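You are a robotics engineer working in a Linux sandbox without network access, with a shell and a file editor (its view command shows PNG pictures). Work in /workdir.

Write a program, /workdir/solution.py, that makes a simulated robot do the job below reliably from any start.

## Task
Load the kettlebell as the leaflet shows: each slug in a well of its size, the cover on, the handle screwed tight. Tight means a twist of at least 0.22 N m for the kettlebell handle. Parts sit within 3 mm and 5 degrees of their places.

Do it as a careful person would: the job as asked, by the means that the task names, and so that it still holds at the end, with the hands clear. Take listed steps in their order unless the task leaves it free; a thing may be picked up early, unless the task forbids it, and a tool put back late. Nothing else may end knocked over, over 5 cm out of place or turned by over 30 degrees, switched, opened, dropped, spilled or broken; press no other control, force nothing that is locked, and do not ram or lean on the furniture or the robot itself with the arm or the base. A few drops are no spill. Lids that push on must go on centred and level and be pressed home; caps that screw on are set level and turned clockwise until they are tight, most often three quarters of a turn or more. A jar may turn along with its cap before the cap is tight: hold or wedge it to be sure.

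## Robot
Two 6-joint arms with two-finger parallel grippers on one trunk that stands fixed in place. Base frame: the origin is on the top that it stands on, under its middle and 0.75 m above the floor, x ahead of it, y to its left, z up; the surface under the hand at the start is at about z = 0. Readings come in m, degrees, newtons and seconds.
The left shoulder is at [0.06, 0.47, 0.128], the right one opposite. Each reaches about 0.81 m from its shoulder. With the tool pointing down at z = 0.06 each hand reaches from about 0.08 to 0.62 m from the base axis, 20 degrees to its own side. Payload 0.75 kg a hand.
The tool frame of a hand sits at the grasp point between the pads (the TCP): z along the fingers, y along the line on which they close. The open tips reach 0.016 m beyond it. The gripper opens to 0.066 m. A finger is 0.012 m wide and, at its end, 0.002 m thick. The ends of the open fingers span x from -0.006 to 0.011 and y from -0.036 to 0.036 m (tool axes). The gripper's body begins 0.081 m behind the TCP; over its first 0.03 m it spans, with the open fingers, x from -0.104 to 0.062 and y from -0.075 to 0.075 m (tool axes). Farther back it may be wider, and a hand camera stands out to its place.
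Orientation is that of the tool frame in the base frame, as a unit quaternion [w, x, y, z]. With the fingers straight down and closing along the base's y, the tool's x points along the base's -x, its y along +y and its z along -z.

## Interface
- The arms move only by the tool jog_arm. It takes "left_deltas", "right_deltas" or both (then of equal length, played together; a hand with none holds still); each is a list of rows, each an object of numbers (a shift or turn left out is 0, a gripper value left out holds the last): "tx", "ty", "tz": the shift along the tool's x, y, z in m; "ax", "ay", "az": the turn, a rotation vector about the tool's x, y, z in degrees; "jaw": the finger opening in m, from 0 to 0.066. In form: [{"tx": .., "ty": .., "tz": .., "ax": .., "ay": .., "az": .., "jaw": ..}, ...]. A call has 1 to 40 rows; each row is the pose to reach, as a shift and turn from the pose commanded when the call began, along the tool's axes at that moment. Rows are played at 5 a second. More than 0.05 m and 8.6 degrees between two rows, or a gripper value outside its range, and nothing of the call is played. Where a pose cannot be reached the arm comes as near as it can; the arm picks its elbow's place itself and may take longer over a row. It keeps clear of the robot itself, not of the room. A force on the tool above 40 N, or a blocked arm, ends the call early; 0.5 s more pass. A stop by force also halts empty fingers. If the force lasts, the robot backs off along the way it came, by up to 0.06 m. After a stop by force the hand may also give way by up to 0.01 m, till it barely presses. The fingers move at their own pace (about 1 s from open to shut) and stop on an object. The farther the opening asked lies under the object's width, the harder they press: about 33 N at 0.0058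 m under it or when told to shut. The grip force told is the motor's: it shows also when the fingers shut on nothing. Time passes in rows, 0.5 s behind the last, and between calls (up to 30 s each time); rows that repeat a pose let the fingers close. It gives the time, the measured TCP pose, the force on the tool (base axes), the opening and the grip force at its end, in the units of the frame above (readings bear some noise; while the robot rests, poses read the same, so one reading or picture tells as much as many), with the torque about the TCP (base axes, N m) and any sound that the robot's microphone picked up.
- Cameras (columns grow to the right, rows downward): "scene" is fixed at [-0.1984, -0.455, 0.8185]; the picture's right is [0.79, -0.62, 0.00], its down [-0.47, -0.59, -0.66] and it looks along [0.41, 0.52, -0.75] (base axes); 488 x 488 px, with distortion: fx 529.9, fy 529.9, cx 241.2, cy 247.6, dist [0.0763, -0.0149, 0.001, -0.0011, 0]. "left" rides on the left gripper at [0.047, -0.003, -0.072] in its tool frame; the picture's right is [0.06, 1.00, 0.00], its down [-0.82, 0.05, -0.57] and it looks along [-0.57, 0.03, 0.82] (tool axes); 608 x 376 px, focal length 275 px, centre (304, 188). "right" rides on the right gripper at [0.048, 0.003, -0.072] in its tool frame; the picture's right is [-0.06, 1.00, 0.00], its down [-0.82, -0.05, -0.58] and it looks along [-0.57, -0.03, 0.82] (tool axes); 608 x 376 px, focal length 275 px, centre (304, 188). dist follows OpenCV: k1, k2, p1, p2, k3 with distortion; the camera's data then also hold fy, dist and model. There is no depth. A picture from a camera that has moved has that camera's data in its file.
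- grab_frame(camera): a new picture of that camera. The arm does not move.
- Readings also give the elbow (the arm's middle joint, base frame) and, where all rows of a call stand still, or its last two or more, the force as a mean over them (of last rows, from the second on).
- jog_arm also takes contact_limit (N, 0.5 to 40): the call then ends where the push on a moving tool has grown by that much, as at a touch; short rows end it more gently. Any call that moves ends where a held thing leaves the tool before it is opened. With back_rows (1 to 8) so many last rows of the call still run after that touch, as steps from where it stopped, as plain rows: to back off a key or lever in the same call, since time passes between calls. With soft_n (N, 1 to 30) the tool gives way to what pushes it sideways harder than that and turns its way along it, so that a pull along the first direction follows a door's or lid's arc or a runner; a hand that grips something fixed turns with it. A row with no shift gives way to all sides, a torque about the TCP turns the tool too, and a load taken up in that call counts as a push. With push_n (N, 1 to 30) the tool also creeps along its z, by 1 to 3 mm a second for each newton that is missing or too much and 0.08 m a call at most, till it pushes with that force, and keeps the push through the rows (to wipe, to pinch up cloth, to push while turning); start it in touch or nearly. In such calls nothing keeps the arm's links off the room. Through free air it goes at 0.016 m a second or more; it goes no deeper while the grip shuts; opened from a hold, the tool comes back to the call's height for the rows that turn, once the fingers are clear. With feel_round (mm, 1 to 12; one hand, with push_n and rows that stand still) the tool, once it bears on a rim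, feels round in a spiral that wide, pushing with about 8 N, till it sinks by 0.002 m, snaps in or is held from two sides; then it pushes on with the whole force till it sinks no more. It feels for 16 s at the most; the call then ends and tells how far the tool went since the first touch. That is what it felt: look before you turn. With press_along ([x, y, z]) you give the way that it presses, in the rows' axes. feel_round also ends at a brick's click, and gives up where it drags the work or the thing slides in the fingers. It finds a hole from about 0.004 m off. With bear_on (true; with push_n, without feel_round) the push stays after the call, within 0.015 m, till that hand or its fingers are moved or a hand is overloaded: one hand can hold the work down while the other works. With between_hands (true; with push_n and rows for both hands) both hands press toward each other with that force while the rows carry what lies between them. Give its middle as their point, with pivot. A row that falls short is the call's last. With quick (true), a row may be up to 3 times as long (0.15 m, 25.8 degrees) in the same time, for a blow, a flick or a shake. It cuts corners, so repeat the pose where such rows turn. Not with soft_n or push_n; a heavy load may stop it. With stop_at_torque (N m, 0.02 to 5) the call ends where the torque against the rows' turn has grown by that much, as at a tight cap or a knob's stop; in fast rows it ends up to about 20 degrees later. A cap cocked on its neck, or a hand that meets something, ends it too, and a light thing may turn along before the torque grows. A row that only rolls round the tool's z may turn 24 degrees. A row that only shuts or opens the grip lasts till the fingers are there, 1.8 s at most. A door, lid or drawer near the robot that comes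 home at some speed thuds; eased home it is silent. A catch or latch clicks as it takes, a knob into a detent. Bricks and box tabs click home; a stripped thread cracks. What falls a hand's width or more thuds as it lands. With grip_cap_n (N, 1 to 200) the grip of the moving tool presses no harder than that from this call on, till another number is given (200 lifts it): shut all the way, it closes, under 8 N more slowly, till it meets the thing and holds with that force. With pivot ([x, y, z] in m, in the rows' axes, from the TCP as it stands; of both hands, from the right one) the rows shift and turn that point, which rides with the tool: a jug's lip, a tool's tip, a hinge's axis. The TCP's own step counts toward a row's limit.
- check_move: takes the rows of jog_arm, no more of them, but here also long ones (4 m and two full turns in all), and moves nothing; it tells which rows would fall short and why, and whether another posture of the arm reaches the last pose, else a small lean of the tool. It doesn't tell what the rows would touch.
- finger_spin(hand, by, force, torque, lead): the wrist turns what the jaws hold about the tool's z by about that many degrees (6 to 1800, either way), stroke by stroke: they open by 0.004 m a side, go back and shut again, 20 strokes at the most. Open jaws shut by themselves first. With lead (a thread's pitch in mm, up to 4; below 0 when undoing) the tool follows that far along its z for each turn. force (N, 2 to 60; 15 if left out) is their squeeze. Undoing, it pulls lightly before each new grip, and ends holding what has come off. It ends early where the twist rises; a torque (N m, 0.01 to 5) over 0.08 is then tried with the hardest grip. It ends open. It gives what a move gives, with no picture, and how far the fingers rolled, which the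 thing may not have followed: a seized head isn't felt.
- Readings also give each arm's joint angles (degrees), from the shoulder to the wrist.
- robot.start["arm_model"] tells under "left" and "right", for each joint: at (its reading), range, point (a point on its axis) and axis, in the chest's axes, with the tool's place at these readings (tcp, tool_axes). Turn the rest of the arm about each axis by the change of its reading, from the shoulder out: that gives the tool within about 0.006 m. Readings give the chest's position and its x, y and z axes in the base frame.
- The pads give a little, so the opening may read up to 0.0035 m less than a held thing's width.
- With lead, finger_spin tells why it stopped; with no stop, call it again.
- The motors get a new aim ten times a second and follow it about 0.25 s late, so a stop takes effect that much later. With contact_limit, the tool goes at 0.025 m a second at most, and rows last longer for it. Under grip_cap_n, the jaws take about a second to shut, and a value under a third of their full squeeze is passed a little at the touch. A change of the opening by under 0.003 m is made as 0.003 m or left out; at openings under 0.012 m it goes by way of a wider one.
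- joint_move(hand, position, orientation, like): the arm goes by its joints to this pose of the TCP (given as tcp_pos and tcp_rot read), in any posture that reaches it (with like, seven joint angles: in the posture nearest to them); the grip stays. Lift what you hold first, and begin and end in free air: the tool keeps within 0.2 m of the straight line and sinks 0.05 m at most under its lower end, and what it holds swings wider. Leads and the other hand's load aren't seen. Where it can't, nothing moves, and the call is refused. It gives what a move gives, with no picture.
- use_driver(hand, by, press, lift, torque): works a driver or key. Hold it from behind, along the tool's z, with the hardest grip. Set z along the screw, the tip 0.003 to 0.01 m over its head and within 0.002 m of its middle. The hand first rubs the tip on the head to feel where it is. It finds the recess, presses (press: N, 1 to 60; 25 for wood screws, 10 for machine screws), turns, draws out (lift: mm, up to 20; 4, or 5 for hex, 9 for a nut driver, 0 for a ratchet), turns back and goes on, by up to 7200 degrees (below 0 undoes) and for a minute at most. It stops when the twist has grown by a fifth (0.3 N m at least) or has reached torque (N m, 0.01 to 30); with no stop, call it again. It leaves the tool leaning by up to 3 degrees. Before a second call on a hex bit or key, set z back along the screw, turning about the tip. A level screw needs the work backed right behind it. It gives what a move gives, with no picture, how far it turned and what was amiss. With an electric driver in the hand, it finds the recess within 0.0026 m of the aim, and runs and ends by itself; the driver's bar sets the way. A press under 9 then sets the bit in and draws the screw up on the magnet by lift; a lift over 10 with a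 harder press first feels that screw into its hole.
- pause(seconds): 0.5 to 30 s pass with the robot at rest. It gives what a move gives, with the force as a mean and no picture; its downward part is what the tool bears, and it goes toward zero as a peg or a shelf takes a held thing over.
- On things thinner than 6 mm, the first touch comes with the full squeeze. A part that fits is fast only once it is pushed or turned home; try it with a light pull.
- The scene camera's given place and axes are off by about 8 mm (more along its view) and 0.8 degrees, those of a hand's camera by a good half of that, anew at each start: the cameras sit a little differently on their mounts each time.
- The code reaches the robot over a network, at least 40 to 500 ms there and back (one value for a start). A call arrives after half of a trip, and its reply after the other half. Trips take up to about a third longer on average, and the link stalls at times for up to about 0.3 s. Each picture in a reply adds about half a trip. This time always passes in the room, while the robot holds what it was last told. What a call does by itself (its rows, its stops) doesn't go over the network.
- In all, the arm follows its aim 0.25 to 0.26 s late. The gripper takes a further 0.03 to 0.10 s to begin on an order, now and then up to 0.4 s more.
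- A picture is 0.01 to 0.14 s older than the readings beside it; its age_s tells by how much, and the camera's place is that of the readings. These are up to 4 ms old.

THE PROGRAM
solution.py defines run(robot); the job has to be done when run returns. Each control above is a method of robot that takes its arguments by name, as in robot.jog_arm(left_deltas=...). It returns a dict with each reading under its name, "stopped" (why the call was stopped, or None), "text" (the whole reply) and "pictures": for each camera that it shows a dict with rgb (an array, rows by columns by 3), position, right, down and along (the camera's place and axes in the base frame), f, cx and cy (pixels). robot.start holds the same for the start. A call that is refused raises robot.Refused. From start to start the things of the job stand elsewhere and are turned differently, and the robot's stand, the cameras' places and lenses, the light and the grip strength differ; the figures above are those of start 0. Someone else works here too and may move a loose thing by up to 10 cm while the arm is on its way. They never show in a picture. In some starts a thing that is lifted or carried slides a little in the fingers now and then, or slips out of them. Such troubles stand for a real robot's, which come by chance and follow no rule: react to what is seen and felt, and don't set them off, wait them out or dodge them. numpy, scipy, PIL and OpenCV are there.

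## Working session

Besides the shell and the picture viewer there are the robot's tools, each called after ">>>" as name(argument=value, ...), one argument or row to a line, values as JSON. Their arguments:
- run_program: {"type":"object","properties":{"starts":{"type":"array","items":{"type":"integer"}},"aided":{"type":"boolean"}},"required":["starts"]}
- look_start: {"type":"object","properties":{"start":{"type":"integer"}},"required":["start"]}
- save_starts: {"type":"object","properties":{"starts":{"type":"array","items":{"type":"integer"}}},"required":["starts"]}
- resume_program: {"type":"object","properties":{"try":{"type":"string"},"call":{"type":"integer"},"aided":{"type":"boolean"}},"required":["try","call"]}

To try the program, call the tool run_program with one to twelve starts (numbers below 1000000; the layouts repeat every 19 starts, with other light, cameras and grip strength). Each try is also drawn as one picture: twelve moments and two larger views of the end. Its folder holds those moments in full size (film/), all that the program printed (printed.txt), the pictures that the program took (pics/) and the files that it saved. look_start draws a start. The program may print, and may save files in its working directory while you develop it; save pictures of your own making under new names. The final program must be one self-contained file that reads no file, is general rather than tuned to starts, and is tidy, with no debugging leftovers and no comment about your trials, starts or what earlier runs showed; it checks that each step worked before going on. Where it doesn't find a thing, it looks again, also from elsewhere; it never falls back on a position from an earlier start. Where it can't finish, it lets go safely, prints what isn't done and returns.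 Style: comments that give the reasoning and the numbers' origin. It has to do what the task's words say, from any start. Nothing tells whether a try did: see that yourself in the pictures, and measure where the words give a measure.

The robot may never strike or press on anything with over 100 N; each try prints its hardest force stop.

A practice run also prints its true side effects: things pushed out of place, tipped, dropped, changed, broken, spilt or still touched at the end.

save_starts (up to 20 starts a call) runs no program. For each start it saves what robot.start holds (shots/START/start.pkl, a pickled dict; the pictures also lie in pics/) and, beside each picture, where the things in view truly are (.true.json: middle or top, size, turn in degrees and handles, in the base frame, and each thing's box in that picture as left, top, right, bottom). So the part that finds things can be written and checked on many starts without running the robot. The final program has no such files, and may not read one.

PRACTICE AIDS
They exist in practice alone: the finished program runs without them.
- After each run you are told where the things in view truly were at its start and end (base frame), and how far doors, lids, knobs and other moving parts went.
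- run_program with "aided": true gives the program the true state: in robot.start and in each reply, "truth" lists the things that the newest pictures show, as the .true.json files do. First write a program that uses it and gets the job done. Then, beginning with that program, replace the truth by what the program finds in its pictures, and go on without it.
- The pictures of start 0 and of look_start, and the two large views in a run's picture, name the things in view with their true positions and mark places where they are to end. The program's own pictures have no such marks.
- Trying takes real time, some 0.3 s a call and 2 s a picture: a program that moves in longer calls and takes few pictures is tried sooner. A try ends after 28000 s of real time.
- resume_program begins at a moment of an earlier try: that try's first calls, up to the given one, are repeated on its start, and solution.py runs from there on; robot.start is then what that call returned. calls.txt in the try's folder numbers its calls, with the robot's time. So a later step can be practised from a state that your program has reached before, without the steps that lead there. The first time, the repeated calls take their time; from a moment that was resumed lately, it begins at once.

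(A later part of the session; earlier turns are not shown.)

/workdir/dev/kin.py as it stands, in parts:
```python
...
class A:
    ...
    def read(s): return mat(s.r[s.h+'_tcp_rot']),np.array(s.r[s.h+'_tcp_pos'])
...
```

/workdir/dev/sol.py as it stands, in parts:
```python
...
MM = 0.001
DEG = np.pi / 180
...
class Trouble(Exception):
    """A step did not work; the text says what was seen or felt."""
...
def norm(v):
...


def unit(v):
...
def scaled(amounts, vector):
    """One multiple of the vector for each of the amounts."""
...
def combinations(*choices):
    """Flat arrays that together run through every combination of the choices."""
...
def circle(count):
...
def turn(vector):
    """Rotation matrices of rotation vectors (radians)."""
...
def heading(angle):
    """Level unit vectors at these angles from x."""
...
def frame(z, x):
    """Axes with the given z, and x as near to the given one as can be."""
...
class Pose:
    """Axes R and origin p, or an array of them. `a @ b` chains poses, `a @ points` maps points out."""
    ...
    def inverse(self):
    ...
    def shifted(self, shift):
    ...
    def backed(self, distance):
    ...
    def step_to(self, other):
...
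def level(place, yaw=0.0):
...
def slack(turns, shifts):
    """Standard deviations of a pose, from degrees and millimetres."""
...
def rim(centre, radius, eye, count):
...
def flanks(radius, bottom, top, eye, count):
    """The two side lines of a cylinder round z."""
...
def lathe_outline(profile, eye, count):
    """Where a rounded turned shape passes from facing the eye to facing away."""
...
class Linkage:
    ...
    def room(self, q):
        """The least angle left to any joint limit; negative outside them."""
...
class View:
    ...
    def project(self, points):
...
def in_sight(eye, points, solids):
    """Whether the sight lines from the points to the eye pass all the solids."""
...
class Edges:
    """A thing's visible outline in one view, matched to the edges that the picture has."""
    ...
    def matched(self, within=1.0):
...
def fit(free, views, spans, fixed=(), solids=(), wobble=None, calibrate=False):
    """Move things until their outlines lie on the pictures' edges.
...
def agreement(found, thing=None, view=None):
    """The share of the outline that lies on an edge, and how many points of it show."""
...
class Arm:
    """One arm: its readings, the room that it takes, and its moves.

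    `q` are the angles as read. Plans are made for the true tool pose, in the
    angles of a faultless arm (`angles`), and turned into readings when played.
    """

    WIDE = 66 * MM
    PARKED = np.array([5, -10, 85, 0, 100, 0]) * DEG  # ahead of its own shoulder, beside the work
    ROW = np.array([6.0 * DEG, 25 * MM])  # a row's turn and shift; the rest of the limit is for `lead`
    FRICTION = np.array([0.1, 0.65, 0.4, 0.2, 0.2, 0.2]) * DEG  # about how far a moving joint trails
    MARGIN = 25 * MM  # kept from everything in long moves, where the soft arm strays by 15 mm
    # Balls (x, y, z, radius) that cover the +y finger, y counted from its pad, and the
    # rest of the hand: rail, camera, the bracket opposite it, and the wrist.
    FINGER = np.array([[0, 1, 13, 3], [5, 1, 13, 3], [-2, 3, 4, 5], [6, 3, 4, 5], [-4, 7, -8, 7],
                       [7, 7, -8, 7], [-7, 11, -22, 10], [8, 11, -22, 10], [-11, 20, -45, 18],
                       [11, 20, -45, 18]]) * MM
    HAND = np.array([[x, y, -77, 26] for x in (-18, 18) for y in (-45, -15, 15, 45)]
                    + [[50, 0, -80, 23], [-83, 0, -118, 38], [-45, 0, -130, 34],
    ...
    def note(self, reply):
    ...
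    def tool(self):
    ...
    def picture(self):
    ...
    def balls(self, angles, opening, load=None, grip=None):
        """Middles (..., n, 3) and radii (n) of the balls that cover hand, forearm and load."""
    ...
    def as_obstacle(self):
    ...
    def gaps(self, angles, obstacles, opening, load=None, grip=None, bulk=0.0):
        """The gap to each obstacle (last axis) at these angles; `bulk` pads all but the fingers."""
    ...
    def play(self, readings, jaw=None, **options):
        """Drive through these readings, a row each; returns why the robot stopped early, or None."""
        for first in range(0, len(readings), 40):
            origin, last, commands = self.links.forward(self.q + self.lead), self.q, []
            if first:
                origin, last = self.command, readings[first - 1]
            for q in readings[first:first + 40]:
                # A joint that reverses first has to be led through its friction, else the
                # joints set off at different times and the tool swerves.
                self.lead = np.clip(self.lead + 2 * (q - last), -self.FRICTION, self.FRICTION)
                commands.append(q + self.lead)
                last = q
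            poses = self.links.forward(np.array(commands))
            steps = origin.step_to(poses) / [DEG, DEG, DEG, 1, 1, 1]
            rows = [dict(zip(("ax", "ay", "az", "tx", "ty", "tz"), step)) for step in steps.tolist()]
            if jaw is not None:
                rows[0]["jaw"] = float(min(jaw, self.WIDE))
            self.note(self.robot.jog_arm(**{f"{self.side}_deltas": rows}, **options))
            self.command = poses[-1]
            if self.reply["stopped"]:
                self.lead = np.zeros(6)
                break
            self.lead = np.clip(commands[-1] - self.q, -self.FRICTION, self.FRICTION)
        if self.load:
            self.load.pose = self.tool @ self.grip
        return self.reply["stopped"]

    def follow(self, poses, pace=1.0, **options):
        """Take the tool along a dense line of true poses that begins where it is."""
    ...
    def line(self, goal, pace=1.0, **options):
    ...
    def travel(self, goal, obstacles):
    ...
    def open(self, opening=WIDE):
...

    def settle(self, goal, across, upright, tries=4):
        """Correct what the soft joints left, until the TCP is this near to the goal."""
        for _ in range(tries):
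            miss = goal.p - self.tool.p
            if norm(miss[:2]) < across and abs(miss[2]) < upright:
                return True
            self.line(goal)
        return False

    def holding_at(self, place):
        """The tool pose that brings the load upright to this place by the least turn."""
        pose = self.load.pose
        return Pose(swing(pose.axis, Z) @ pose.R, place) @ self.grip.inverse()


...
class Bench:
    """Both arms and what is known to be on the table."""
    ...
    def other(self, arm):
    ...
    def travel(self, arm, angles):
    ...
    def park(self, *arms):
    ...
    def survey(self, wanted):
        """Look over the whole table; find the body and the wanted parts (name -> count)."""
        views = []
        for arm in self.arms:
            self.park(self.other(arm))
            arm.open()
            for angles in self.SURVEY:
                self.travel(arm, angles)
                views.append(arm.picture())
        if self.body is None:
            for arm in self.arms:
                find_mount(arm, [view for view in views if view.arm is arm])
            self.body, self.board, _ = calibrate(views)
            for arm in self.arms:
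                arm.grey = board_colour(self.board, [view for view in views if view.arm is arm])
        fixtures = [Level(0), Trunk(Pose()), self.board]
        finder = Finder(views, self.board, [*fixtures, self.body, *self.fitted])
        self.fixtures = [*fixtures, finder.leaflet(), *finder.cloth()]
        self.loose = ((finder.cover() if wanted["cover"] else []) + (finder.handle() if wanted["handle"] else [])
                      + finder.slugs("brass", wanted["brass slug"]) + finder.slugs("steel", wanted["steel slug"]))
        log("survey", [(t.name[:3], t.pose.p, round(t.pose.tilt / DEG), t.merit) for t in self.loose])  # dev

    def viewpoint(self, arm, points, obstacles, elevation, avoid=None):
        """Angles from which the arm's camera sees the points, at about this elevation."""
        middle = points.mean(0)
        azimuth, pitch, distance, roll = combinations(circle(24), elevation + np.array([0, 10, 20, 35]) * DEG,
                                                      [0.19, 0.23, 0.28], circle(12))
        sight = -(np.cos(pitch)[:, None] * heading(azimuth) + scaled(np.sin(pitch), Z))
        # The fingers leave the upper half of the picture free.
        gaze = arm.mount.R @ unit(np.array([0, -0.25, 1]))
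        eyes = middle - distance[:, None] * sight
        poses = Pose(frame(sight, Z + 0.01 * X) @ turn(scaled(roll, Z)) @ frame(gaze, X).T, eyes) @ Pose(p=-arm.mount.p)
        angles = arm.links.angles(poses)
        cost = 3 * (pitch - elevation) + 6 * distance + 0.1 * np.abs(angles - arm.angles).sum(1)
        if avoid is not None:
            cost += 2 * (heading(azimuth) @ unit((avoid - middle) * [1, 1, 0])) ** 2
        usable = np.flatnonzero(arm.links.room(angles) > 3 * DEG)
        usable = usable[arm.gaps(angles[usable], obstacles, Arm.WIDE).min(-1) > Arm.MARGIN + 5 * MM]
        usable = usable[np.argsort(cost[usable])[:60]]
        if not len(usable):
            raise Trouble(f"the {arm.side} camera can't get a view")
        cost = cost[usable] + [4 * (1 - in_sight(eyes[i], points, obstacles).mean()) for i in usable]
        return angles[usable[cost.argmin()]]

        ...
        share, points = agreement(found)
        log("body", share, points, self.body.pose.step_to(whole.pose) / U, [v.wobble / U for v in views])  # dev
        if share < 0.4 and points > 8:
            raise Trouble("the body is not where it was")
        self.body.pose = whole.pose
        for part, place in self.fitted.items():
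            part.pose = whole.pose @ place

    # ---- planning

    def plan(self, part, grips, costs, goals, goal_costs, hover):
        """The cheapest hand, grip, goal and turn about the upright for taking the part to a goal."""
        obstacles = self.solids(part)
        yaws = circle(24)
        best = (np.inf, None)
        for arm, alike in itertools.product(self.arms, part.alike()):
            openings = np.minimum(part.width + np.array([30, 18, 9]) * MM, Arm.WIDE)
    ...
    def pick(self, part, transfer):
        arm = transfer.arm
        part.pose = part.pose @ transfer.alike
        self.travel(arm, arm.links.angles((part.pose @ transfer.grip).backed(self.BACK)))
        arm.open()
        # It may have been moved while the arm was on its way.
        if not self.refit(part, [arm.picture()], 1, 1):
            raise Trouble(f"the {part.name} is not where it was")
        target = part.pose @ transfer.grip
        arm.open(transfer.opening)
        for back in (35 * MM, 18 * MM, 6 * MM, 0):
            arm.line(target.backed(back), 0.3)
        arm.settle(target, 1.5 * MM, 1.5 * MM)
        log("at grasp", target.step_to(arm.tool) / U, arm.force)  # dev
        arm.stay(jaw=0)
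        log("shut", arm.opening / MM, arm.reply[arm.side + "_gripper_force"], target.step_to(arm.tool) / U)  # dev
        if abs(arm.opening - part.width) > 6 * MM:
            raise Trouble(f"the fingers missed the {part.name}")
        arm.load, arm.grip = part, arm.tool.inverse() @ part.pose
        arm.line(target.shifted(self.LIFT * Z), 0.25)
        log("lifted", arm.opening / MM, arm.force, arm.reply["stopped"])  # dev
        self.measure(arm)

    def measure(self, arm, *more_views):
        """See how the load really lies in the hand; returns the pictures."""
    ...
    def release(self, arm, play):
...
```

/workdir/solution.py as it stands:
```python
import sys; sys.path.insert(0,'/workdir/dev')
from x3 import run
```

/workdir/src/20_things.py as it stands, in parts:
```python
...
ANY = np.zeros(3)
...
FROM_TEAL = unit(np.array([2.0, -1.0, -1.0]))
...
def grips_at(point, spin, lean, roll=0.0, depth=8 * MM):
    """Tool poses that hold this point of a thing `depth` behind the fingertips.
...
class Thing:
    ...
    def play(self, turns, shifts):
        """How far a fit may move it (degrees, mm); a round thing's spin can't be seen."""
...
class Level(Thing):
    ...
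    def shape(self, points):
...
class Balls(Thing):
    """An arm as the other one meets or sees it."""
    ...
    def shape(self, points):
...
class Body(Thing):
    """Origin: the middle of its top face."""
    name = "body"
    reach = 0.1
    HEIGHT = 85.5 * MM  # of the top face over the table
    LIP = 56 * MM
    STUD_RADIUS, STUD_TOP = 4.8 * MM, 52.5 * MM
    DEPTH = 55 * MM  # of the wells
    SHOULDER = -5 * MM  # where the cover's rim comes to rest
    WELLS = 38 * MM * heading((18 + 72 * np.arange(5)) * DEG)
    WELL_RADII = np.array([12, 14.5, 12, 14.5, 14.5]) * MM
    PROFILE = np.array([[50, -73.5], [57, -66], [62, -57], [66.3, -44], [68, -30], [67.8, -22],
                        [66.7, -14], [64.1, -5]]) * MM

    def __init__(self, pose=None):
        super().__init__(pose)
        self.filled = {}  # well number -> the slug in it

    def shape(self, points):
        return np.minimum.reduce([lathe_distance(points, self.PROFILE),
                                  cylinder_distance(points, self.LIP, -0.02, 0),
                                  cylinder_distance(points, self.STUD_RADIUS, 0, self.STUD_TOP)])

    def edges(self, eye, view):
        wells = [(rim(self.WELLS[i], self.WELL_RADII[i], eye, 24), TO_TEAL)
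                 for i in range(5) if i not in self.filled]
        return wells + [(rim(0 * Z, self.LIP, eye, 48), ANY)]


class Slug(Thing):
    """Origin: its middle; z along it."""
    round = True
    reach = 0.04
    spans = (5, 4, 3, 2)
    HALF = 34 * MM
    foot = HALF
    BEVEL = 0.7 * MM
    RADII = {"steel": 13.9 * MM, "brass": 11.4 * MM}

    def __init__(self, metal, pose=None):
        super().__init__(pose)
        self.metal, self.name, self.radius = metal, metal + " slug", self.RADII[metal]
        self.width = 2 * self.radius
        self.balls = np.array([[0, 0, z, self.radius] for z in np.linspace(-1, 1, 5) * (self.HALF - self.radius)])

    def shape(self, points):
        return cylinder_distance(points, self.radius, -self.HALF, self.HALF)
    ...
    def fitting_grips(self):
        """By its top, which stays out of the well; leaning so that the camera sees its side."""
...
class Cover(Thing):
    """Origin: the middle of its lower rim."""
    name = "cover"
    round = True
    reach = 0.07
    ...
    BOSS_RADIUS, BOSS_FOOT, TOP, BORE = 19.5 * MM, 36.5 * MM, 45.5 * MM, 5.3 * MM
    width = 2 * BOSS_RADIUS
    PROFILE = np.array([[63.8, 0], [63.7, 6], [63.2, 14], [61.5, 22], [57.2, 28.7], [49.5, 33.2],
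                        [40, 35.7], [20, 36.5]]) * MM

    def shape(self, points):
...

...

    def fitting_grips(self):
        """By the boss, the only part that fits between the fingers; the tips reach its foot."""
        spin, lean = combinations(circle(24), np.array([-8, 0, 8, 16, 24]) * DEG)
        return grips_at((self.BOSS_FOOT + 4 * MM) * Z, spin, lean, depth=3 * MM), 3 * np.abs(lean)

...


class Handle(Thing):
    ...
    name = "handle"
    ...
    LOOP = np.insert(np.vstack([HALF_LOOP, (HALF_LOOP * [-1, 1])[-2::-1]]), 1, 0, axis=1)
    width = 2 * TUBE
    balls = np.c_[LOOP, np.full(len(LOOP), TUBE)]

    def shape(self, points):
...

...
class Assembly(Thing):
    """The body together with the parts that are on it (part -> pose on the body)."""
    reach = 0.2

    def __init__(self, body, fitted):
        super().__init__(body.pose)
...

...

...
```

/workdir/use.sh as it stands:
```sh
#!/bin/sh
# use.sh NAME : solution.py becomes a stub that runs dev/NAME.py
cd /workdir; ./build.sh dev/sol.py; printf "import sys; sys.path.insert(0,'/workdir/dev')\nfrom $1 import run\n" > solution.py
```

```bash
cd /workdir && python3 - <<'EOF'
import re
def sub(path, a, b, count=1):
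    s=open(path).read(); assert a in s, (path,a); open(path,'w').write(s.replace(a,b,count))
T='src/20_things.py'
sub(T,"DEPTH = 55 * MM","DEPTH = 49.5 * MM")
sub(T,"""        return wells + [(rim(0 * Z, self.LIP, eye, 48), ANY)]
""","""        return wells + [(rim(0 * Z, self.LIP, eye, 48), ANY), (lathe_outline(self.PROFILE, eye, 48), FROM_TEAL),
                        (flanks(self.STUD_RADIUS, 0.03, self.STUD_TOP - 0.002, eye, 8), ANY)]
""")
sub(T,"""    BEVEL = 0.7 * MM
""","""    BEVEL = 0.7 * MM
    ENTRY = CLEAR = Body.DEPTH
""")
sub(T,"""    width = 2 * BOSS_RADIUS
""","""    width = 2 * BOSS_RADIUS
    ENTRY, CLEAR = 28 * MM, Body.STUD_TOP - Body.SHOULDER
""")
sub(T,"""    width = 2 * TUBE
""","""    width = 2 * TUBE
    ENTRY = CLEAR = Cover.CLEAR - Cover.TOP
""")
A='src/60_arm.py'
sub(A,"""            self.note(self.robot.jog_arm(**{f"{self.side}_deltas": rows}, **options))
            self.command = poses[-1]
            if self.reply["stopped"]:
                self.lead = np.zeros(6)
                break
            self.lead = np.clip(commands[-1] - self.q, -self.FRICTION, self.FRICTION)
""","""            far = np.abs(last - self.q) > 4 * DEG
            self.note(self.robot.jog_arm(**{f"{self.side}_deltas": rows}, **options))
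            self.command = poses[-1]
            if self.reply["stopped"]:
                self.lead = np.zeros(6)
                break
            # What a short move leaves over is held by friction; after a long one it is sag.
            self.lead = np.where(far, self.lead, np.clip(commands[-1] - self.q, -self.FRICTION, self.FRICTION))
""")
sub(A,"FRICTION = np.array([0.1, 0.65, 0.4, 0.2, 0.2, 0.2])","FRICTION = np.array([0.1, 0.8, 0.4, 0.2, 0.2, 0.2])")
s=open(A).read(); i=s.index("    def settle("); j=s.index("    def holding_at")
s=s[:i]+'''    def creep(self, goal, way, across, tries=6):
        """Close in on the goal along `way`, until the TCP is there and this near to that line.

        It never backs up: reversing the shoulder through its friction is the least exact move.
        """
        for _ in range(tries):
            miss = goal.p - self.tool.p
            ahead = miss @ way
            log("   creep", miss / MM, norm(goal.step_to(self.tool)[:3]) / DEG, self.force)  # dev
            if ahead < 1.5 * MM and norm(miss - ahead * way) < across:
                break
            self.line(goal.shifted(-min(ahead / 4, ahead) * way), 0.3)

'''+s[j:]
open(A,'w').write(s)
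EOF
cat > /workdir/dev/hooks.py <<'EOF'


# ---- dev hooks: log.txt and dNNN.jpg overlays in the run's folder
import os as _os, pickle as _pickle
U = np.array([DEG] * 3 + [MM] * 3)
STATE = dict(calls=0, shots=0, truth={}, time=0, quiet=False)
def _fmt(x):
    if isinstance(x, (float, np.floating)): return f"{x:.3f}" if abs(x) < 0.1 else f"{x:.2f}" if abs(x) < 10 else f"{x:.1f}"
    if isinstance(x, (list, tuple, np.ndarray)): return "[" + " ".join(_fmt(y) for y in x) + "]"
    return str(x)
def log(*a):
    if STATE['quiet']: return print(*(_fmt(x) for x in a)) if STATE['quiet'] == 'print' else None
    with open("log.txt", "a") as f: f.write(f"{STATE['calls']} " + " ".join(_fmt(x) for x in a) + "\n")
def overlay(view, things, solids, scale=2):
    im = cv2.resize((255 * (np.clip(view.rgb, 0, 255) / 255) ** 0.7).astype(np.uint8)[..., ::-1], None, fx=scale, fy=scale, interpolation=cv2.INTER_CUBIC)
    for t in things:
        e = Edges(t, view, list(things) + list(solids), 2); u, _ = view.project(t.pose @ e.local)
        for p, k in zip(u, e.matched()): cv2.circle(im, tuple(np.round((p * scale - 0.5) * 4).astype(int)), 8, (0, 255, 0) if k else (0, 0, 255), -1, cv2.LINE_AA, 2)
    return im
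def show(views, things, solids=()):
    if STATE['quiet']: return
    for k, v in enumerate(views[:3]):
        im = overlay(v, things, solids); cv2.putText(im, str(STATE['calls']), (5, 40), 0, 1.5, (0, 255, 255), 3)
        cv2.imwrite(f"d{STATE['calls']:04d}_{things[0].name[:2]}{k}.jpg", im, [cv2.IMWRITE_JPEG_QUALITY, 80])
def truth(*names):
    log("   truth", [(t['name'].split()[1], np.array(t['centre']) * 1000, t.get('yaw'), t.get('tilt')) for t in STATE['truth'] or [] if any(n in t['name'] for n in names)])
def checkpoint(job):
    if not STATE['quiet']: _pickle.dump(job, open(f"state_{STATE['calls']:04d}.pkl", "wb"))
def restore(robot, run, call):
    job = _pickle.load(open(f"/workdir/runs/{run}/state_{call:04d}.pkl", "rb")); STATE['calls'] = call; p = Proxy(robot)
    for a in job.arms: a.robot = p
    return job
def _none(): return None
class Proxy:
    def __init__(s, robot):
        s._r = robot; s.start = robot.start; s.Refused = robot.Refused; STATE['truth'] = robot.start.get('truth')
        _pickle.dump((STATE['calls'], 'start', {}, dict(robot.start)), open("rec.pkl", "ab"))
    def __reduce_ex__(s, p): return (_none, ())
    def __getattr__(s, name):
        def call(**k):
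            r = getattr(s._r, name)(**k); STATE['calls'] += 1
            with open("rec.pkl", "ab") as f: _pickle.dump((STATE['calls'], name, k, dict(r)), f)
            if r.get('truth'): STATE['truth'] = r['truth']
            extra = [l for l in r['text'].split('\n') if name != 'grab_frame' and not l.startswith(('left', 'right', 'chest', 'time_s'))]
            if extra: log("   >>", " | ".join(extra)[:300].replace("; the commanded pose now lies on the row's line, as far along as the tool got", ""))
            return r
        return call
EOF
cd /workdir && python3 - <<'EOF'
def sub(path, a, b, count=1):
    s=open(path).read(); assert a in s, (path,a); open(path,'w').write(s.replace(a,b,count))
B='src/70_bench.py'
s=open(B).read()
i=s.index("    def viewpoint("); j=s.index("    # ---- planning")
s=s[:i]+'''    def look(self, arm, points, elevation, earlier=()):
        """A picture of the points from about this elevation, and from another side than the earlier ones."""
        obstacles = self.solids() + [self.other(arm).as_obstacle()]
        middle = points.mean(0)
        azimuth, pitch, distance, roll, row = combinations(
            circle(24), elevation + np.array([0, 10, 20, 35]) * DEG, [0.2, 0.24, 0.29], circle(12), [-0.3, 0.05, 0.35])
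        sight = -(np.cos(pitch)[:, None] * heading(azimuth) + scaled(np.sin(pitch), Z))
        # The open fingers leave the picture's middle column free.
        gaze = unit(scaled(row, Y) + Z) @ arm.mount.R.T
        eyes = middle - distance[:, None] * sight
        poses = Pose(frame(sight, Z + 0.01 * X) @ turn(scaled(roll, Z)), eyes) @ Pose(frame(gaze, Y), arm.mount.p).inverse()
        angles = arm.links.angles(poses)
        cost = 3 * (pitch - elevation) + 6 * distance + 0.1 * np.abs(angles - arm.angles).sum(1)
        for view in earlier:
            cost += 2 * (heading(azimuth) @ unit((view.camera.p - middle) * [1, 1, 0])) ** 2
        usable = np.flatnonzero(arm.links.room(angles) > 3 * DEG)
        usable = usable[np.argsort(cost[usable])[:1500]]
        usable = usable[arm.gaps(angles[usable], obstacles, Arm.WIDE).min(-1) > Arm.MARGIN + 5 * MM][:60]
        if not len(usable):
            raise Trouble(f"the {arm.side} camera can't get a view")
        cost = cost[usable] + [4 * (1 - in_sight(eyes[i], points, obstacles).mean()) for i in usable]
        i = usable[cost.argmin()]; log("look", arm.side, "az", azimuth[i] / DEG, "el", pitch[i] / DEG, distance[i], row[i], angles[i] / DEG)  # dev
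        self.travel(arm, angles[usable[cost.argmin()]])
        arm.open()
        return arm.picture()

    def screens(self, *without):
        """All that can hide something from a camera, the hand that holds a load included."""
        return self.solids(*without) + [Balls(*arm.balls(arm.angles, arm.opening)) for arm in self.arms if arm not in without]

    def refit(self, thing, views, turns, shifts, spans=(6, 4, 3, 2)):
        """Fit one thing to new pictures; returns whether it is there."""
        solids = self.screens(thing, *(view.arm for view in views))
        share, points = agreement(fit({thing: thing.play(turns, shifts)}, views, spans, solids=solids))
        log("refit", thing.name, share, points, thing.pose.p / MM, thing.pose.tilt / DEG)  # dev
        show(views, [thing], solids)  # dev
        return share > 0.4 and points > 8

    def follow_body(self, views):
        """Fit the body, with all that is on it, to new pictures."""
        whole = Assembly(self.body, self.fitted)
        solids = self.screens(self.body, *self.fitted, *(view.arm for view in views))
        found = fit({whole: slack([0, 0, 2], [2, 2, 0])}, views, (6, 4, 2, 2), solids=solids, wobble=slack(0.15, 0.6))
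        share, points = agreement(found)
        log("body", share, points, self.body.pose.step_to(whole.pose)[2:5] / U[2:5], [v.wobble / U for v in views])  # dev
        show(views, [whole], solids)  # dev
        if share < 0.4 and points > 8:
            raise Trouble("the body is not where it was")
        self.body.pose = whole.pose
        for part, place in self.fitted.items():
            part.pose = whole.pose @ place

'''+s[j:]
open(B,'w').write(s)
sub(B,"""        for back in (35 * MM, 18 * MM, 6 * MM, 0):
            arm.line(target.backed(back), 0.3)
        arm.settle(target, 1.5 * MM, 1.5 * MM)
""","""        arm.creep(target, target.axis, 1.5 * MM)
""")
sub('src/20_things.py','''    reach = 0.2

    def __init__(self, body''','''    name = "whole"  # dev
    reach = 0.2

    def __init__(self, body''')
sub('src/20_things.py',"return grips_at((self.BOSS_FOOT + 4 * MM) * Z, spin, lean, depth=3 * MM)","return grips_at((self.BOSS_FOOT + 4 * MM) * Z, spin, lean, depth=4 * MM)")
EOF
cat > dev/x4.py <<'EOF'
from sol import *
def side_views(B,arm,seat,h):
    o=B.other(arm); pts=seat.p+np.vstack([0.07*heading(circle(8))+z*Z for z in h]); views=[]
    for k in range(2): views.append(B.look(o,pts,20*DEG,views)); q=arm.q; arm.note(o.reply); log('holder moved',(arm.q-q)/DEG)
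    return views
def put(B,part,seat):
    seats=Pose(p=seat[None])
    tr=B.plan(part,*part.fitting_grips(),(B.body.pose@seats).shifted(10*MM*Z),np.zeros(1),part.CLEAR+15*MM)
    arm=tr.arm; B.park(B.other(arm)); B.pick(part,tr); truth(part.name)
    over=lambda h:B.body.pose@(seat+h*Z)
    B.travel(arm,arm.links.angles(Pose(B.body.pose.R@turn(tr.yaw*Z),over(part.CLEAR+25*MM))@tr.grip))
    arm.line(arm.holding_at(over(part.ENTRY+18*MM)),0.3)
    B.measure(arm); truth(part.name,'body')
    views=side_views(B,arm,B.body.pose@seats[0],(0,0.02)); g=arm.grip
    try: B.follow_body(views)
    except Trouble: pass
    B.refit(part,views,3,3,(10,6,4,3,2)); arm.grip=arm.tool.inverse()@part.pose; log('grip by observer',g.step_to(arm.grip)/U); truth(part.name,'body')
    def foot(): return (part.pose.p-over(0))/MM,part.pose.tilt/DEG,arm.force
    log('rel',foot()); checkpoint(B)
    arm.creep(arm.holding_at(over(part.ENTRY+3*MM)),-Z,0.7*MM); log('above',foot())
    o=B.other(arm)
    def peek(tag):
        log(tag,foot()); v=[o.picture()]; B.refit(part,v,1,np.array([0.5,0.5,3])); log('  seen',foot()); truth(part.name,'body'); part.pose=arm.tool@arm.grip; checkpoint(B)
    peek('hover')
    arm.line(arm.holding_at(over(part.ENTRY-10*MM)),0.1); peek('in')
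    return arm,peek,over
def run(robot):
    B=Bench(Proxy(robot))
    B.survey({'cover':1,'handle':1,'brass slug':2,'steel slug':3}); checkpoint(B)
    cover=B.loose[0]; handle=B.loose[1]
    arm,peek,over=put(B,cover,Body.SHOULDER*Z)
    arm.line(arm.holding_at(over(-6*MM)),0.15); peek('down')
    B.release(arm,12*MM); arm.open(); B.loose.remove(cover); B.fitted[cover]=Pose(p=Body.SHOULDER*Z); cover.pose=B.body.pose@B.fitted[cover]
    B.other(arm).picture(); truth('cover','body'); B.park(); checkpoint(B)
    arm,peek,over=put(B,handle,(Body.SHOULDER+Cover.TOP)*Z)
    for k in range(2):
        c=Pose(p=over(0)); arm.follow(c@level(0*Z,np.linspace(0,-30*DEG,12))@c.inverse()@arm.tool,0.7); peek('turned'); log(arm.torque)
EOF
./use.sh x4
```

```text
(no output)
```

>>> run_program(
  starts=[17,9,16],
  aided=true,
)

```text
start 17: the program crashed; ended at 203 s after 88 calls; force stops 0; side effects: bell handle is still touched; picture: runs/010_start17/film.png
truly, at the start (base frame, m): kettlebell body middle [0.246, -0.015, 0.075], turned -94.0 degrees; thick steel slug middle [0.17, 0.18, 0.046], turned -120.0 degrees; thin brass slug middle [0.256, 0.235, 0.046], turned -81.0 degrees; thick steel slug middle [0.324, 0.156, 0.046], turned -139.0 degrees; thick steel slug middle [0.374, -0.035, 0.046], turned -152.0 degrees; thin brass slug middle [0.407, -0.089, 0.046], turned -172.0 degrees; kettlebell cover middle [0.151, -0.182, 0.035], turned 35.0 degrees; kettlebell handle middle [0.345, -0.187, 0.074], turned -94.0 degrees; kettlebell board middle [0.286, -0.018, 0.011], turned -94.0 degrees; kettlebell leaflet middle [0.557, -0.003, 0.133], turned -98.0 degrees; red gym shorts middle [0.5, 0.458, 0.032], its own corners (two of the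 hem, then the upper outer ends) [[0.458, 0.471, 0.001], [0.456, 0.347, 0.002], [0.561, 0.334, 0.006], [0.598, 0.46, 0.002]], the middle of its top edge [0.521, 0.381, 0.001], 18% lying open
truly, at the end (base frame, m): kettlebell body middle [0.246, -0.016, 0.076], turned -95.0 degrees; thick steel slug middle [0.17, 0.18, 0.046], turned -120.0 degrees; thin brass slug middle [0.256, 0.235, 0.046], turned -81.0 degrees; thick steel slug middle [0.324, 0.156, 0.046], turned -139.0 degrees; thick steel slug middle [0.374, -0.035, 0.046], turned -152.0 degrees; thin brass slug middle [0.407, -0.089, 0.046], turned -172.0 degrees; kettlebell cover middle [0.247, -0.017, 0.104], turned 27.0 degrees; kettlebell handle middle [0.246, -0.018, 0.194], turned -108.0 degrees; kettlebell board middle [0.286, -0.018, 0.011], turned -94.0 degrees; kettlebell leaflet middle [0.557, -0.003, 0.133], turned -98.0 degrees
Traceback (most recent call last):
  File "/workdir/dev/x4.py", line 37, in run
    c=Pose(p=over(0)); arm.follow(c@level(0*Z,np.linspace(0,-30*DEG,12))@c.inverse()@arm.tool,0.7); peek('turned'); log(arm.torque)
                       ~~~~~~~~~~^^^^^^^^^^^^^^^^^^^^^^^^^^^^^^^^^^^^^^^^^^^^^^^^^^^^^^^^^^^^^^^^^
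  File "/workdir/dev/sol.py", line 1269, in follow
    return self.play(np.column_stack([np.interp(marks, length, joint) for joint in readings.T]), **options)
           ~~~~~~~~~^^^^^^^^^^^^^^^^^^^^^^^^^^^^^^^^^^^^^^^^^^^^^^^^^^^^^^^^^^^^^^^^^^^^^^^^^^^^^^^^^^^^^^^
  File "/workdir/dev/sol.py", line 1252, in play
    self.note(self.robot.jog_arm(**{f"{self.side}_deltas": rows}, **options))
              ~~~~~~~~~~~~~~~~~~^^^^^^^^^^^^^^^^^^^^^^^^^^^^^^^^^^^^^^^^^^^^
  File "/workdir/dev/sol.py", line 1538, in call
    r = getattr(s._r, name)(**k); STATE['calls'] += 1
Refused: row 1 steps farther than a row can; nothing moved

start 9: the program ran to its end; ended at 178 s after 91 calls; force stops 0; side effects: bell slug1 is still touched; picture: runs/010_start9/film.png
truly, at the start (base frame, m): kettlebell body middle [0.242, 0.016, 0.075], turned 93.0 degrees; thick steel slug middle [0.086, 0.135, 0.046], turned -114.0 degrees; thin brass slug middle [0.142, 0.199, 0.046], turned -103.0 degrees; thick steel slug middle [0.304, 0.198, 0.046], turned -41.0 degrees; thick steel slug middle [0.251, 0.21, 0.046], turned -24.0 degrees; thin brass slug middle [0.216, 0.136, 0.046], turned -75.0 degrees; kettlebell cover middle [0.117, -0.235, 0.033], turned 32.0 degrees; kettlebell handle middle [0.297, -0.171, 0.074], turned -85.0 degrees; kettlebell leaflet middle [0.477, 0.034, 0.133], turned -85.0 degrees; kettlebell board middle [0.213, -0.013, 0.011], turned -85.0 degrees; red gym shorts middle [0.335, 0.462, 0.032], its own corners (two of the hem, then the upper outer ends) [[0.292, 0.466, 0.001], [0.312, 0.344, 0.002], [0.418, 0.351, 0.006], [0.431, 0.481, 0.002]], the middle of its top edge [0.37, 0.389, 0.001], 18% lying open
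truly, at the end (base frame, m): kettlebell body middle [0.242, 0.016, 0.075], turned 93.0 degrees; thick steel slug middle [0.086, 0.135, 0.046], turned -114.0 degrees; thin brass slug middle [0.242, 0.013, 0.172], turned -158.0 degrees; thick steel slug middle [0.304, 0.198, 0.046], turned -41.0 degrees; thick steel slug middle [0.251, 0.21, 0.046], turned -24.0 degrees; thin brass slug middle [0.216, 0.136, 0.046], turned -75.0 degrees; kettlebell cover middle [0.242, 0.016, 0.103], turned -9.0 degrees; kettlebell handle middle [0.297, -0.171, 0.074], turned -84.0 degrees; kettlebell board middle [0.213, -0.013, 0.011], turned -85.0 degrees; kettlebell leaflet middle [0.477, 0.034, 0.133], turned -85.0 degrees

start 16: the program crashed; ended at 68 s after 34 calls; force stops 0; side effects: none; picture: runs/010_start16/film.png
truly, at the start (base frame, m): kettlebell body middle [0.297, 0.056, 0.075], turned -22.0 degrees; thick steel slug middle [0.176, 0.221, 0.046], turned -87.0 degrees; thin brass slug middle [0.14, -0.041, 0.046], turned -28.0 degrees; thick steel slug middle [0.313, 0.242, 0.046], turned -26.0 degrees; thick steel slug middle [0.249, -0.084, 0.046], turned 93.0 degrees; thin brass slug middle [0.375, 0.238, 0.046], turned 28.0 degrees; kettlebell cover middle [0.176, -0.185, 0.035], turned -179.0 degrees; kettlebell handle middle [0.294, -0.121, 0.074], turned -96.0 degrees; kettlebell board middle [0.243, 0.05, 0.011], turned -96.0 degrees; kettlebell leaflet middle [0.514, 0.039, 0.133], turned -99.0 degrees
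truly, at the end (base frame, m): kettlebell body middle [0.297, 0.056, 0.075], turned -22.0 degrees; thick steel slug middle [0.176, 0.221, 0.046], turned -87.0 degrees; thin brass slug middle [0.14, -0.041, 0.046], turned -28.0 degrees; thick steel slug middle [0.313, 0.242, 0.046], turned -26.0 degrees; thick steel slug middle [0.249, -0.084, 0.046], turned 93.0 degrees; thin brass slug middle [0.375, 0.238, 0.046], turned 28.0 degrees; kettlebell cover middle [0.176, -0.185, 0.035], turned -179.0 degrees; kettlebell handle middle [0.294, -0.121, 0.074], turned -96.0 degrees; kettlebell leaflet middle [0.514, 0.039, 0.133], turned -99.0 degrees; kettlebell board middle [0.243, 0.05, 0.011], turned -96.0 degrees; red gym shorts middle [0.461, 0.515, 0.032], its own corners (two of the hem, then the upper outer ends) [[0.419, 0.528, 0.001], [0.416, 0.404, 0.002], [0.521, 0.391, 0.006], [0.559, 0.516, 0.002]], the middle of its top edge [0.481, 0.438, 0.001], 18% lying open
Traceback (most recent call last):
  File "/workdir/dev/x4.py", line 31, in run
    arm,peek,over=put(B,cover,Body.SHOULDER*Z)
                  ~~~^^^^^^^^^^^^^^^^^^^^^^^^^
  File "/workdir/dev/x4.py", line 9, in put
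    arm=tr.arm; B.park(B.other(arm)); B.pick(part,tr); truth(part.name)
        ^^^^^^
AttributeError: 'NoneType' object has no attribute 'arm'
```

```bash
cd /workdir; cut -c1-250 runs/010_start17/log.txt; head -1 runs/010_start9/log.txt; head -2 runs/010_start16/log.txt
```

```text
34 survey [[cov [0.16 -0.18 0.012] 0 0.90] [han [0.35 -0.19 0.012] 0 0.75] [bra [0.26 0.24 0.046] 0 0.79] [bra [0.41 -0.087 0.046] 1 0.72] [ste [0.33 0.16 0.046] 0 0.89] [ste [0.17 0.18 0.045] 0 0.81] [ste [0.38 -0.032 0.046] 0 0.73]]
34 plan cover 0.21 right lean 0.000 [0.066 0 1.57] [71.2 -1.39 124.9 0.31 56.6 146.3]
36 refit cover 0.92 71 [154.8 -180.8 14.1] 0.81
36    creep [-3.05 1.55 -61.4] 1.06 [2.50 4.00 0.50]
37    creep [-0.12 -0.47 -18.4] 0.34 [1.10 -0.10 2.70]
38    creep [1.68 0.38 -4.54] 0.22 [-0.10 0.60 2.60]
39    creep [-0.13 -0.67 -0.14] 0.26 [-0.20 0.70 2.00]
39 at grasp [0.15 0.013 -0.21 0.61 0.30 -0.15] [-0.20 0.70 2.00]
40 shut 38.8 32.2 [0.063 0.086 -0.22 0.33 0.22 1.14]
41 lifted 38.8 [1.00 0.70 -3.80] None
42 refit cover 0.74 54 [154.6 -181.2 60.2] 0.62
42   grip change [0.42 0.38 0.49] [-0.51 0.60 -0.001]
42    truth [[cover [151.0 -183.0 82.0] 34.0 0]]
45 refit cover 0.65 54 [251.4 -14.8 118.6] 0.71
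45   grip change [-0.34 0.065 0.071] [0.082 0.091 -0.002]
45    truth [[body [246.0 -15.0 75.0] -94.0 0] [cover [248.0 -16.0 141.0] 29.0 1]]
45 look left az 60.0 el 20.0 0.20 0.050 [39.4 38.4 69.6 48.9 104.4 -44.4]
47 holder moved [-0.010 0.006 0.066 -0.001 -0.072 -0.012]
47 look left az 150.0 el 20.0 0.20 -0.30 [95.2 5.41 113.4 -62.1 53.0 101.0]
49 holder moved [0.000 0.000 0.000 0.000 0.000 0.000]
49 body 0.65 344 [0.45 -2.19 -2.03] [[0.13 0.031 0.034 -0.45 -0.73 0.24] [-0.098 0.26 -0.039 -0.20 0.59 0.39]]
49 refit cover 0.62 66 [250.8 -13.1 118.3] 1.13
49 grip by observer [0.25 0.67 -0.001 -0.86 1.68 0.078]
49    truth [[body [246.0 -15.0 75.0] -94.0 0] [cover [248.0 -17.0 141.0] 29.0 1]]
49 rel [[2.09 -1.93 37.8] 1.13 [1.60 5.00 -0.40]]
49    creep [-3.09 1.68 -6.81] 1.13 [1.60 5.00 -0.40]
50    creep [-1.72 0.78 0.11] 0.35 [2.60 7.30 1.60]
51    creep [-0.30 0.28 0.82] 0.34 [3.90 7.80 0.80]
51 above [[0.18 -0.55 30.2] 0.33 [3.90 7.80 0.80]]
51 hover [[0.18 -0.55 30.2] 0.33 [3.90 7.80 0.80]]
52 refit cover 0.59 63 [248.4 -11.9 111.6] 0.88
52   seen [[-0.27 -0.82 31.1] 0.88 [3.90 7.80 0.80]]
52    truth [[body [246.0 -15.0 75.0] -94.0 0] [cover [246.0 -15.0 134.0] 29.0 0]]
53 in [[0.036 0.38 16.8] 0.093 [3.40 8.00 -0.10]]
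54 refit cover 0.51 68 [248.5 -11.0 97.7] 0.84
54   seen [[-0.20 0.15 17.2] 0.84 [3.40 8.00 -0.10]]
54    truth [[body [246.0 -15.0 75.0] -94.0 0] [cover [246.0 -15.0 120.0] 29.0 0]]
55 down [[0.14 0.36 -0.30] 0.76 [2.60 4.60 7.70]]
56 refit cover 0.45 64 [248.4 -11.4 80.1] 0.23
56   seen [[-0.32 -0.31 -0.36] 0.23 [2.60 4.60 7.70]]
56    truth [[body [246.0 -15.0 75.0] -94.0 0] [cover [246.0 -15.0 103.0] 29.0 0]]
60    truth [[body [246.0 -15.0 75.0] -94.0 0] [cover [245.0 -15.0 103.0] 29.0 0]]
62 plan handle 0.70 right lean 13.4 [0.053 0 3.40] [42.0 3.96 107.0 5.01 56.2 132.4]
64 refit handle 0.88 60 [349.8 -185.7 12.1] 0.56
65    creep [11.4 12.0 -62.8] 0.59 [0.90 0.000 1.60]
66    creep [2.37 2.73 -15.7] 0.30 [0.000 0.90 2.60]
67    creep [-0.47 0.78 -3.72] 0.32 [0.90 1.30 3.10]
68    creep [0.61 1.56 0.50] 0.28 [0.90 -0.70 3.70]
69    creep [-0.37 1.12 2.13] 0.29 [-4.00 -3.10 -1.00]
70    creep [-0.43 -0.94 1.53] 0.31 [-3.90 -2.70 -1.10]
70 at grasp [0.050 -0.25 0.18 0.61 0.22 1.73] [-3.90 -2.70 -1.10]
71 shut 21.1 33.1 [-0.34 0.17 0.15 2.01 1.55 1.78]
72 lifted 21.0 [0.40 0.70 -6.70] None
73 refit handle 0.95 43 [346.7 -185.9 57.3] 1.83
73   grip change [3.08 0.97 -2.79] [0.15 -0.88 -0.068]
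73    truth [[handle [343.0 -189.0 116.0] -94.0 2]]
76 refit handle 0.93 42 [250.9 -11.7 147.5] 1.11
76   grip change [0.43 0.66 0.42] [-0.13 0.013 -0.028]
76    truth [[body [246.0 -15.0 75.0] -94.0 0] [handle [248.0 -15.0 207.0] -78.0 0]]
76 look left az 60.0 el 20.0 0.20 -0.30 [33.6 32.8 79.2 67.6 97.0 -19.2]
78 holder moved [-0.037 -0.12 0.23 0.090 -0.24 -0.038]
78 look left az 135.0 el 20.0 0.20 0.35 [61.5 -1.13 137.7 125.8 49.5 -41.4]
80 holder moved [0.000 0.000 0.000 0.000 0.000 0.000]
80 body 0.63 170 [0.000 0.14 -0.48] [[0.10 0.024 0.032 0.24 -0.81 -0.000] [-0.082 -0.027 -0.14 -0.42 0.39 -0.054]]
80 refit handle 0.51 152 [249.8 -11.2 146.2] 0.95
80 grip by observer [0.51 -1.79 0.28 0.45 1.06 -1.20]
80    truth [[body [246.0 -15.0 75.0] -94.0 0] [handle [248.0 -15.0 207.0] -78.0 0]]
80 rel [[1.57 0.019 20.2] 0.95 [4.20 8.80 -0.70]]
80    creep [-2.69 1.33 -5.13] 0.95 [4.20 8.80 -0.70]
81    creep [-0.99 0.30 -0.72] 0.22 [3.70 7.20 -0.20]
82    creep [-0.68 -0.002 -0.22] 0.22 [0.60 0.80 -4.90]
82 above [[0.90 0.35 15.2] 0.22 [0.60 0.80 -4.90]]
82 hover [[0.90 0.35 15.2] 0.22 [0.60 0.80 -4.90]]
83 refit handle 0.63 71 [248.7 -10.7 142.5] 0.60
83   seen [[0.50 0.49 16.5] 0.60 [0.60 0.80 -4.90]]
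83    truth [[body [246.0 -15.0 75.0] -94.0 0] [handle [246.0 -14.0 202.0] -78.0 1]]
84 in [[0.76 0.25 4.14] 0.23 [5.60 11.3 4.10]]
85 refit handle 0.39 77 [248.5 -11.4 132.1] 1.78
85   seen [[0.31 -0.21 6.05] 1.78 [5.60 11.3 4.10]]
85    truth [[body [246.0 -15.0 75.0] -94.0 0] [handle [246.0 -16.0 194.0] -78.0 0]]
86 turned [[2.17 -2.27 4.50] 0.19 [-1.00 -5.90 -12.0]]
87 refit handle 0.44 79 [249.7 -13.8 129.5] 2.60
87   seen [[1.49 -2.57 3.53] 2.60 [-1.00 -5.90 -12.0]]
87    truth [[body [246.0 -16.0 76.0] -95.0 1] [handle [246.0 -17.0 194.0] -108.0 1]]
87 [0.18 -0.080 0.090]
34 survey [[cov [0.12 -0.24 0.011] 9 0.84] [bra [0.14 0.20 0.045] 1 0.67] [bra [0.22 0.13 0.046] 1 0.65] [ste [0.087 0.13 0.045] 0 0.80] [ste [0.31 0.20 0.045] 0 0.79] [ste [0.25 0.21 0.045] 1 0.71]]
34 survey [[cov [0.17 -0.19 0.012] 0 0.93] [han [0.29 -0.12 0.013] 0 0.69] [bra [0.14 -0.041 0.047] 0 0.85] [bra [0.37 0.24 0.046] 0 0.72] [ste [0.31 0.24 0.045] 0 0.88] [ste [0.17 0.22 0.046] 0 0.85] [ste [0.25 -0.084 0.046] 0 0.77]]
```

```bash
cd /workdir && cat > dev/tile.py <<'EOF'
import sys,cv2,numpy as np
cols=int(sys.argv[1]); ims=[cv2.imread(f) for f in sys.argv[2:]]; w=1600//cols
ims=[cv2.resize(i,(w,int(i.shape[0]*w/i.shape[1])),interpolation=cv2.INTER_AREA) for i in ims]; h=max(i.shape[0] for i in ims)
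S=np.zeros((((len(ims)-1)//cols+1)*h,cols*w,3),np.uint8)
for k,i in enumerate(ims): S[k//cols*h:k//cols*h+i.shape[0],k%cols*w:k%cols*w+w]=i
cv2.imwrite('/workdir/v/a.jpg',S,[cv2.IMWRITE_JPEG_QUALITY,90])
EOF
cd runs/010_start17; python3 ../../dev/tile.py 2 d0049_wh0.jpg d0049_co1.jpg d0080_ha0.jpg d0080_ha1.jpg d0045_co0.jpg d0076_ha0.jpg
```

```text
(no output)
```

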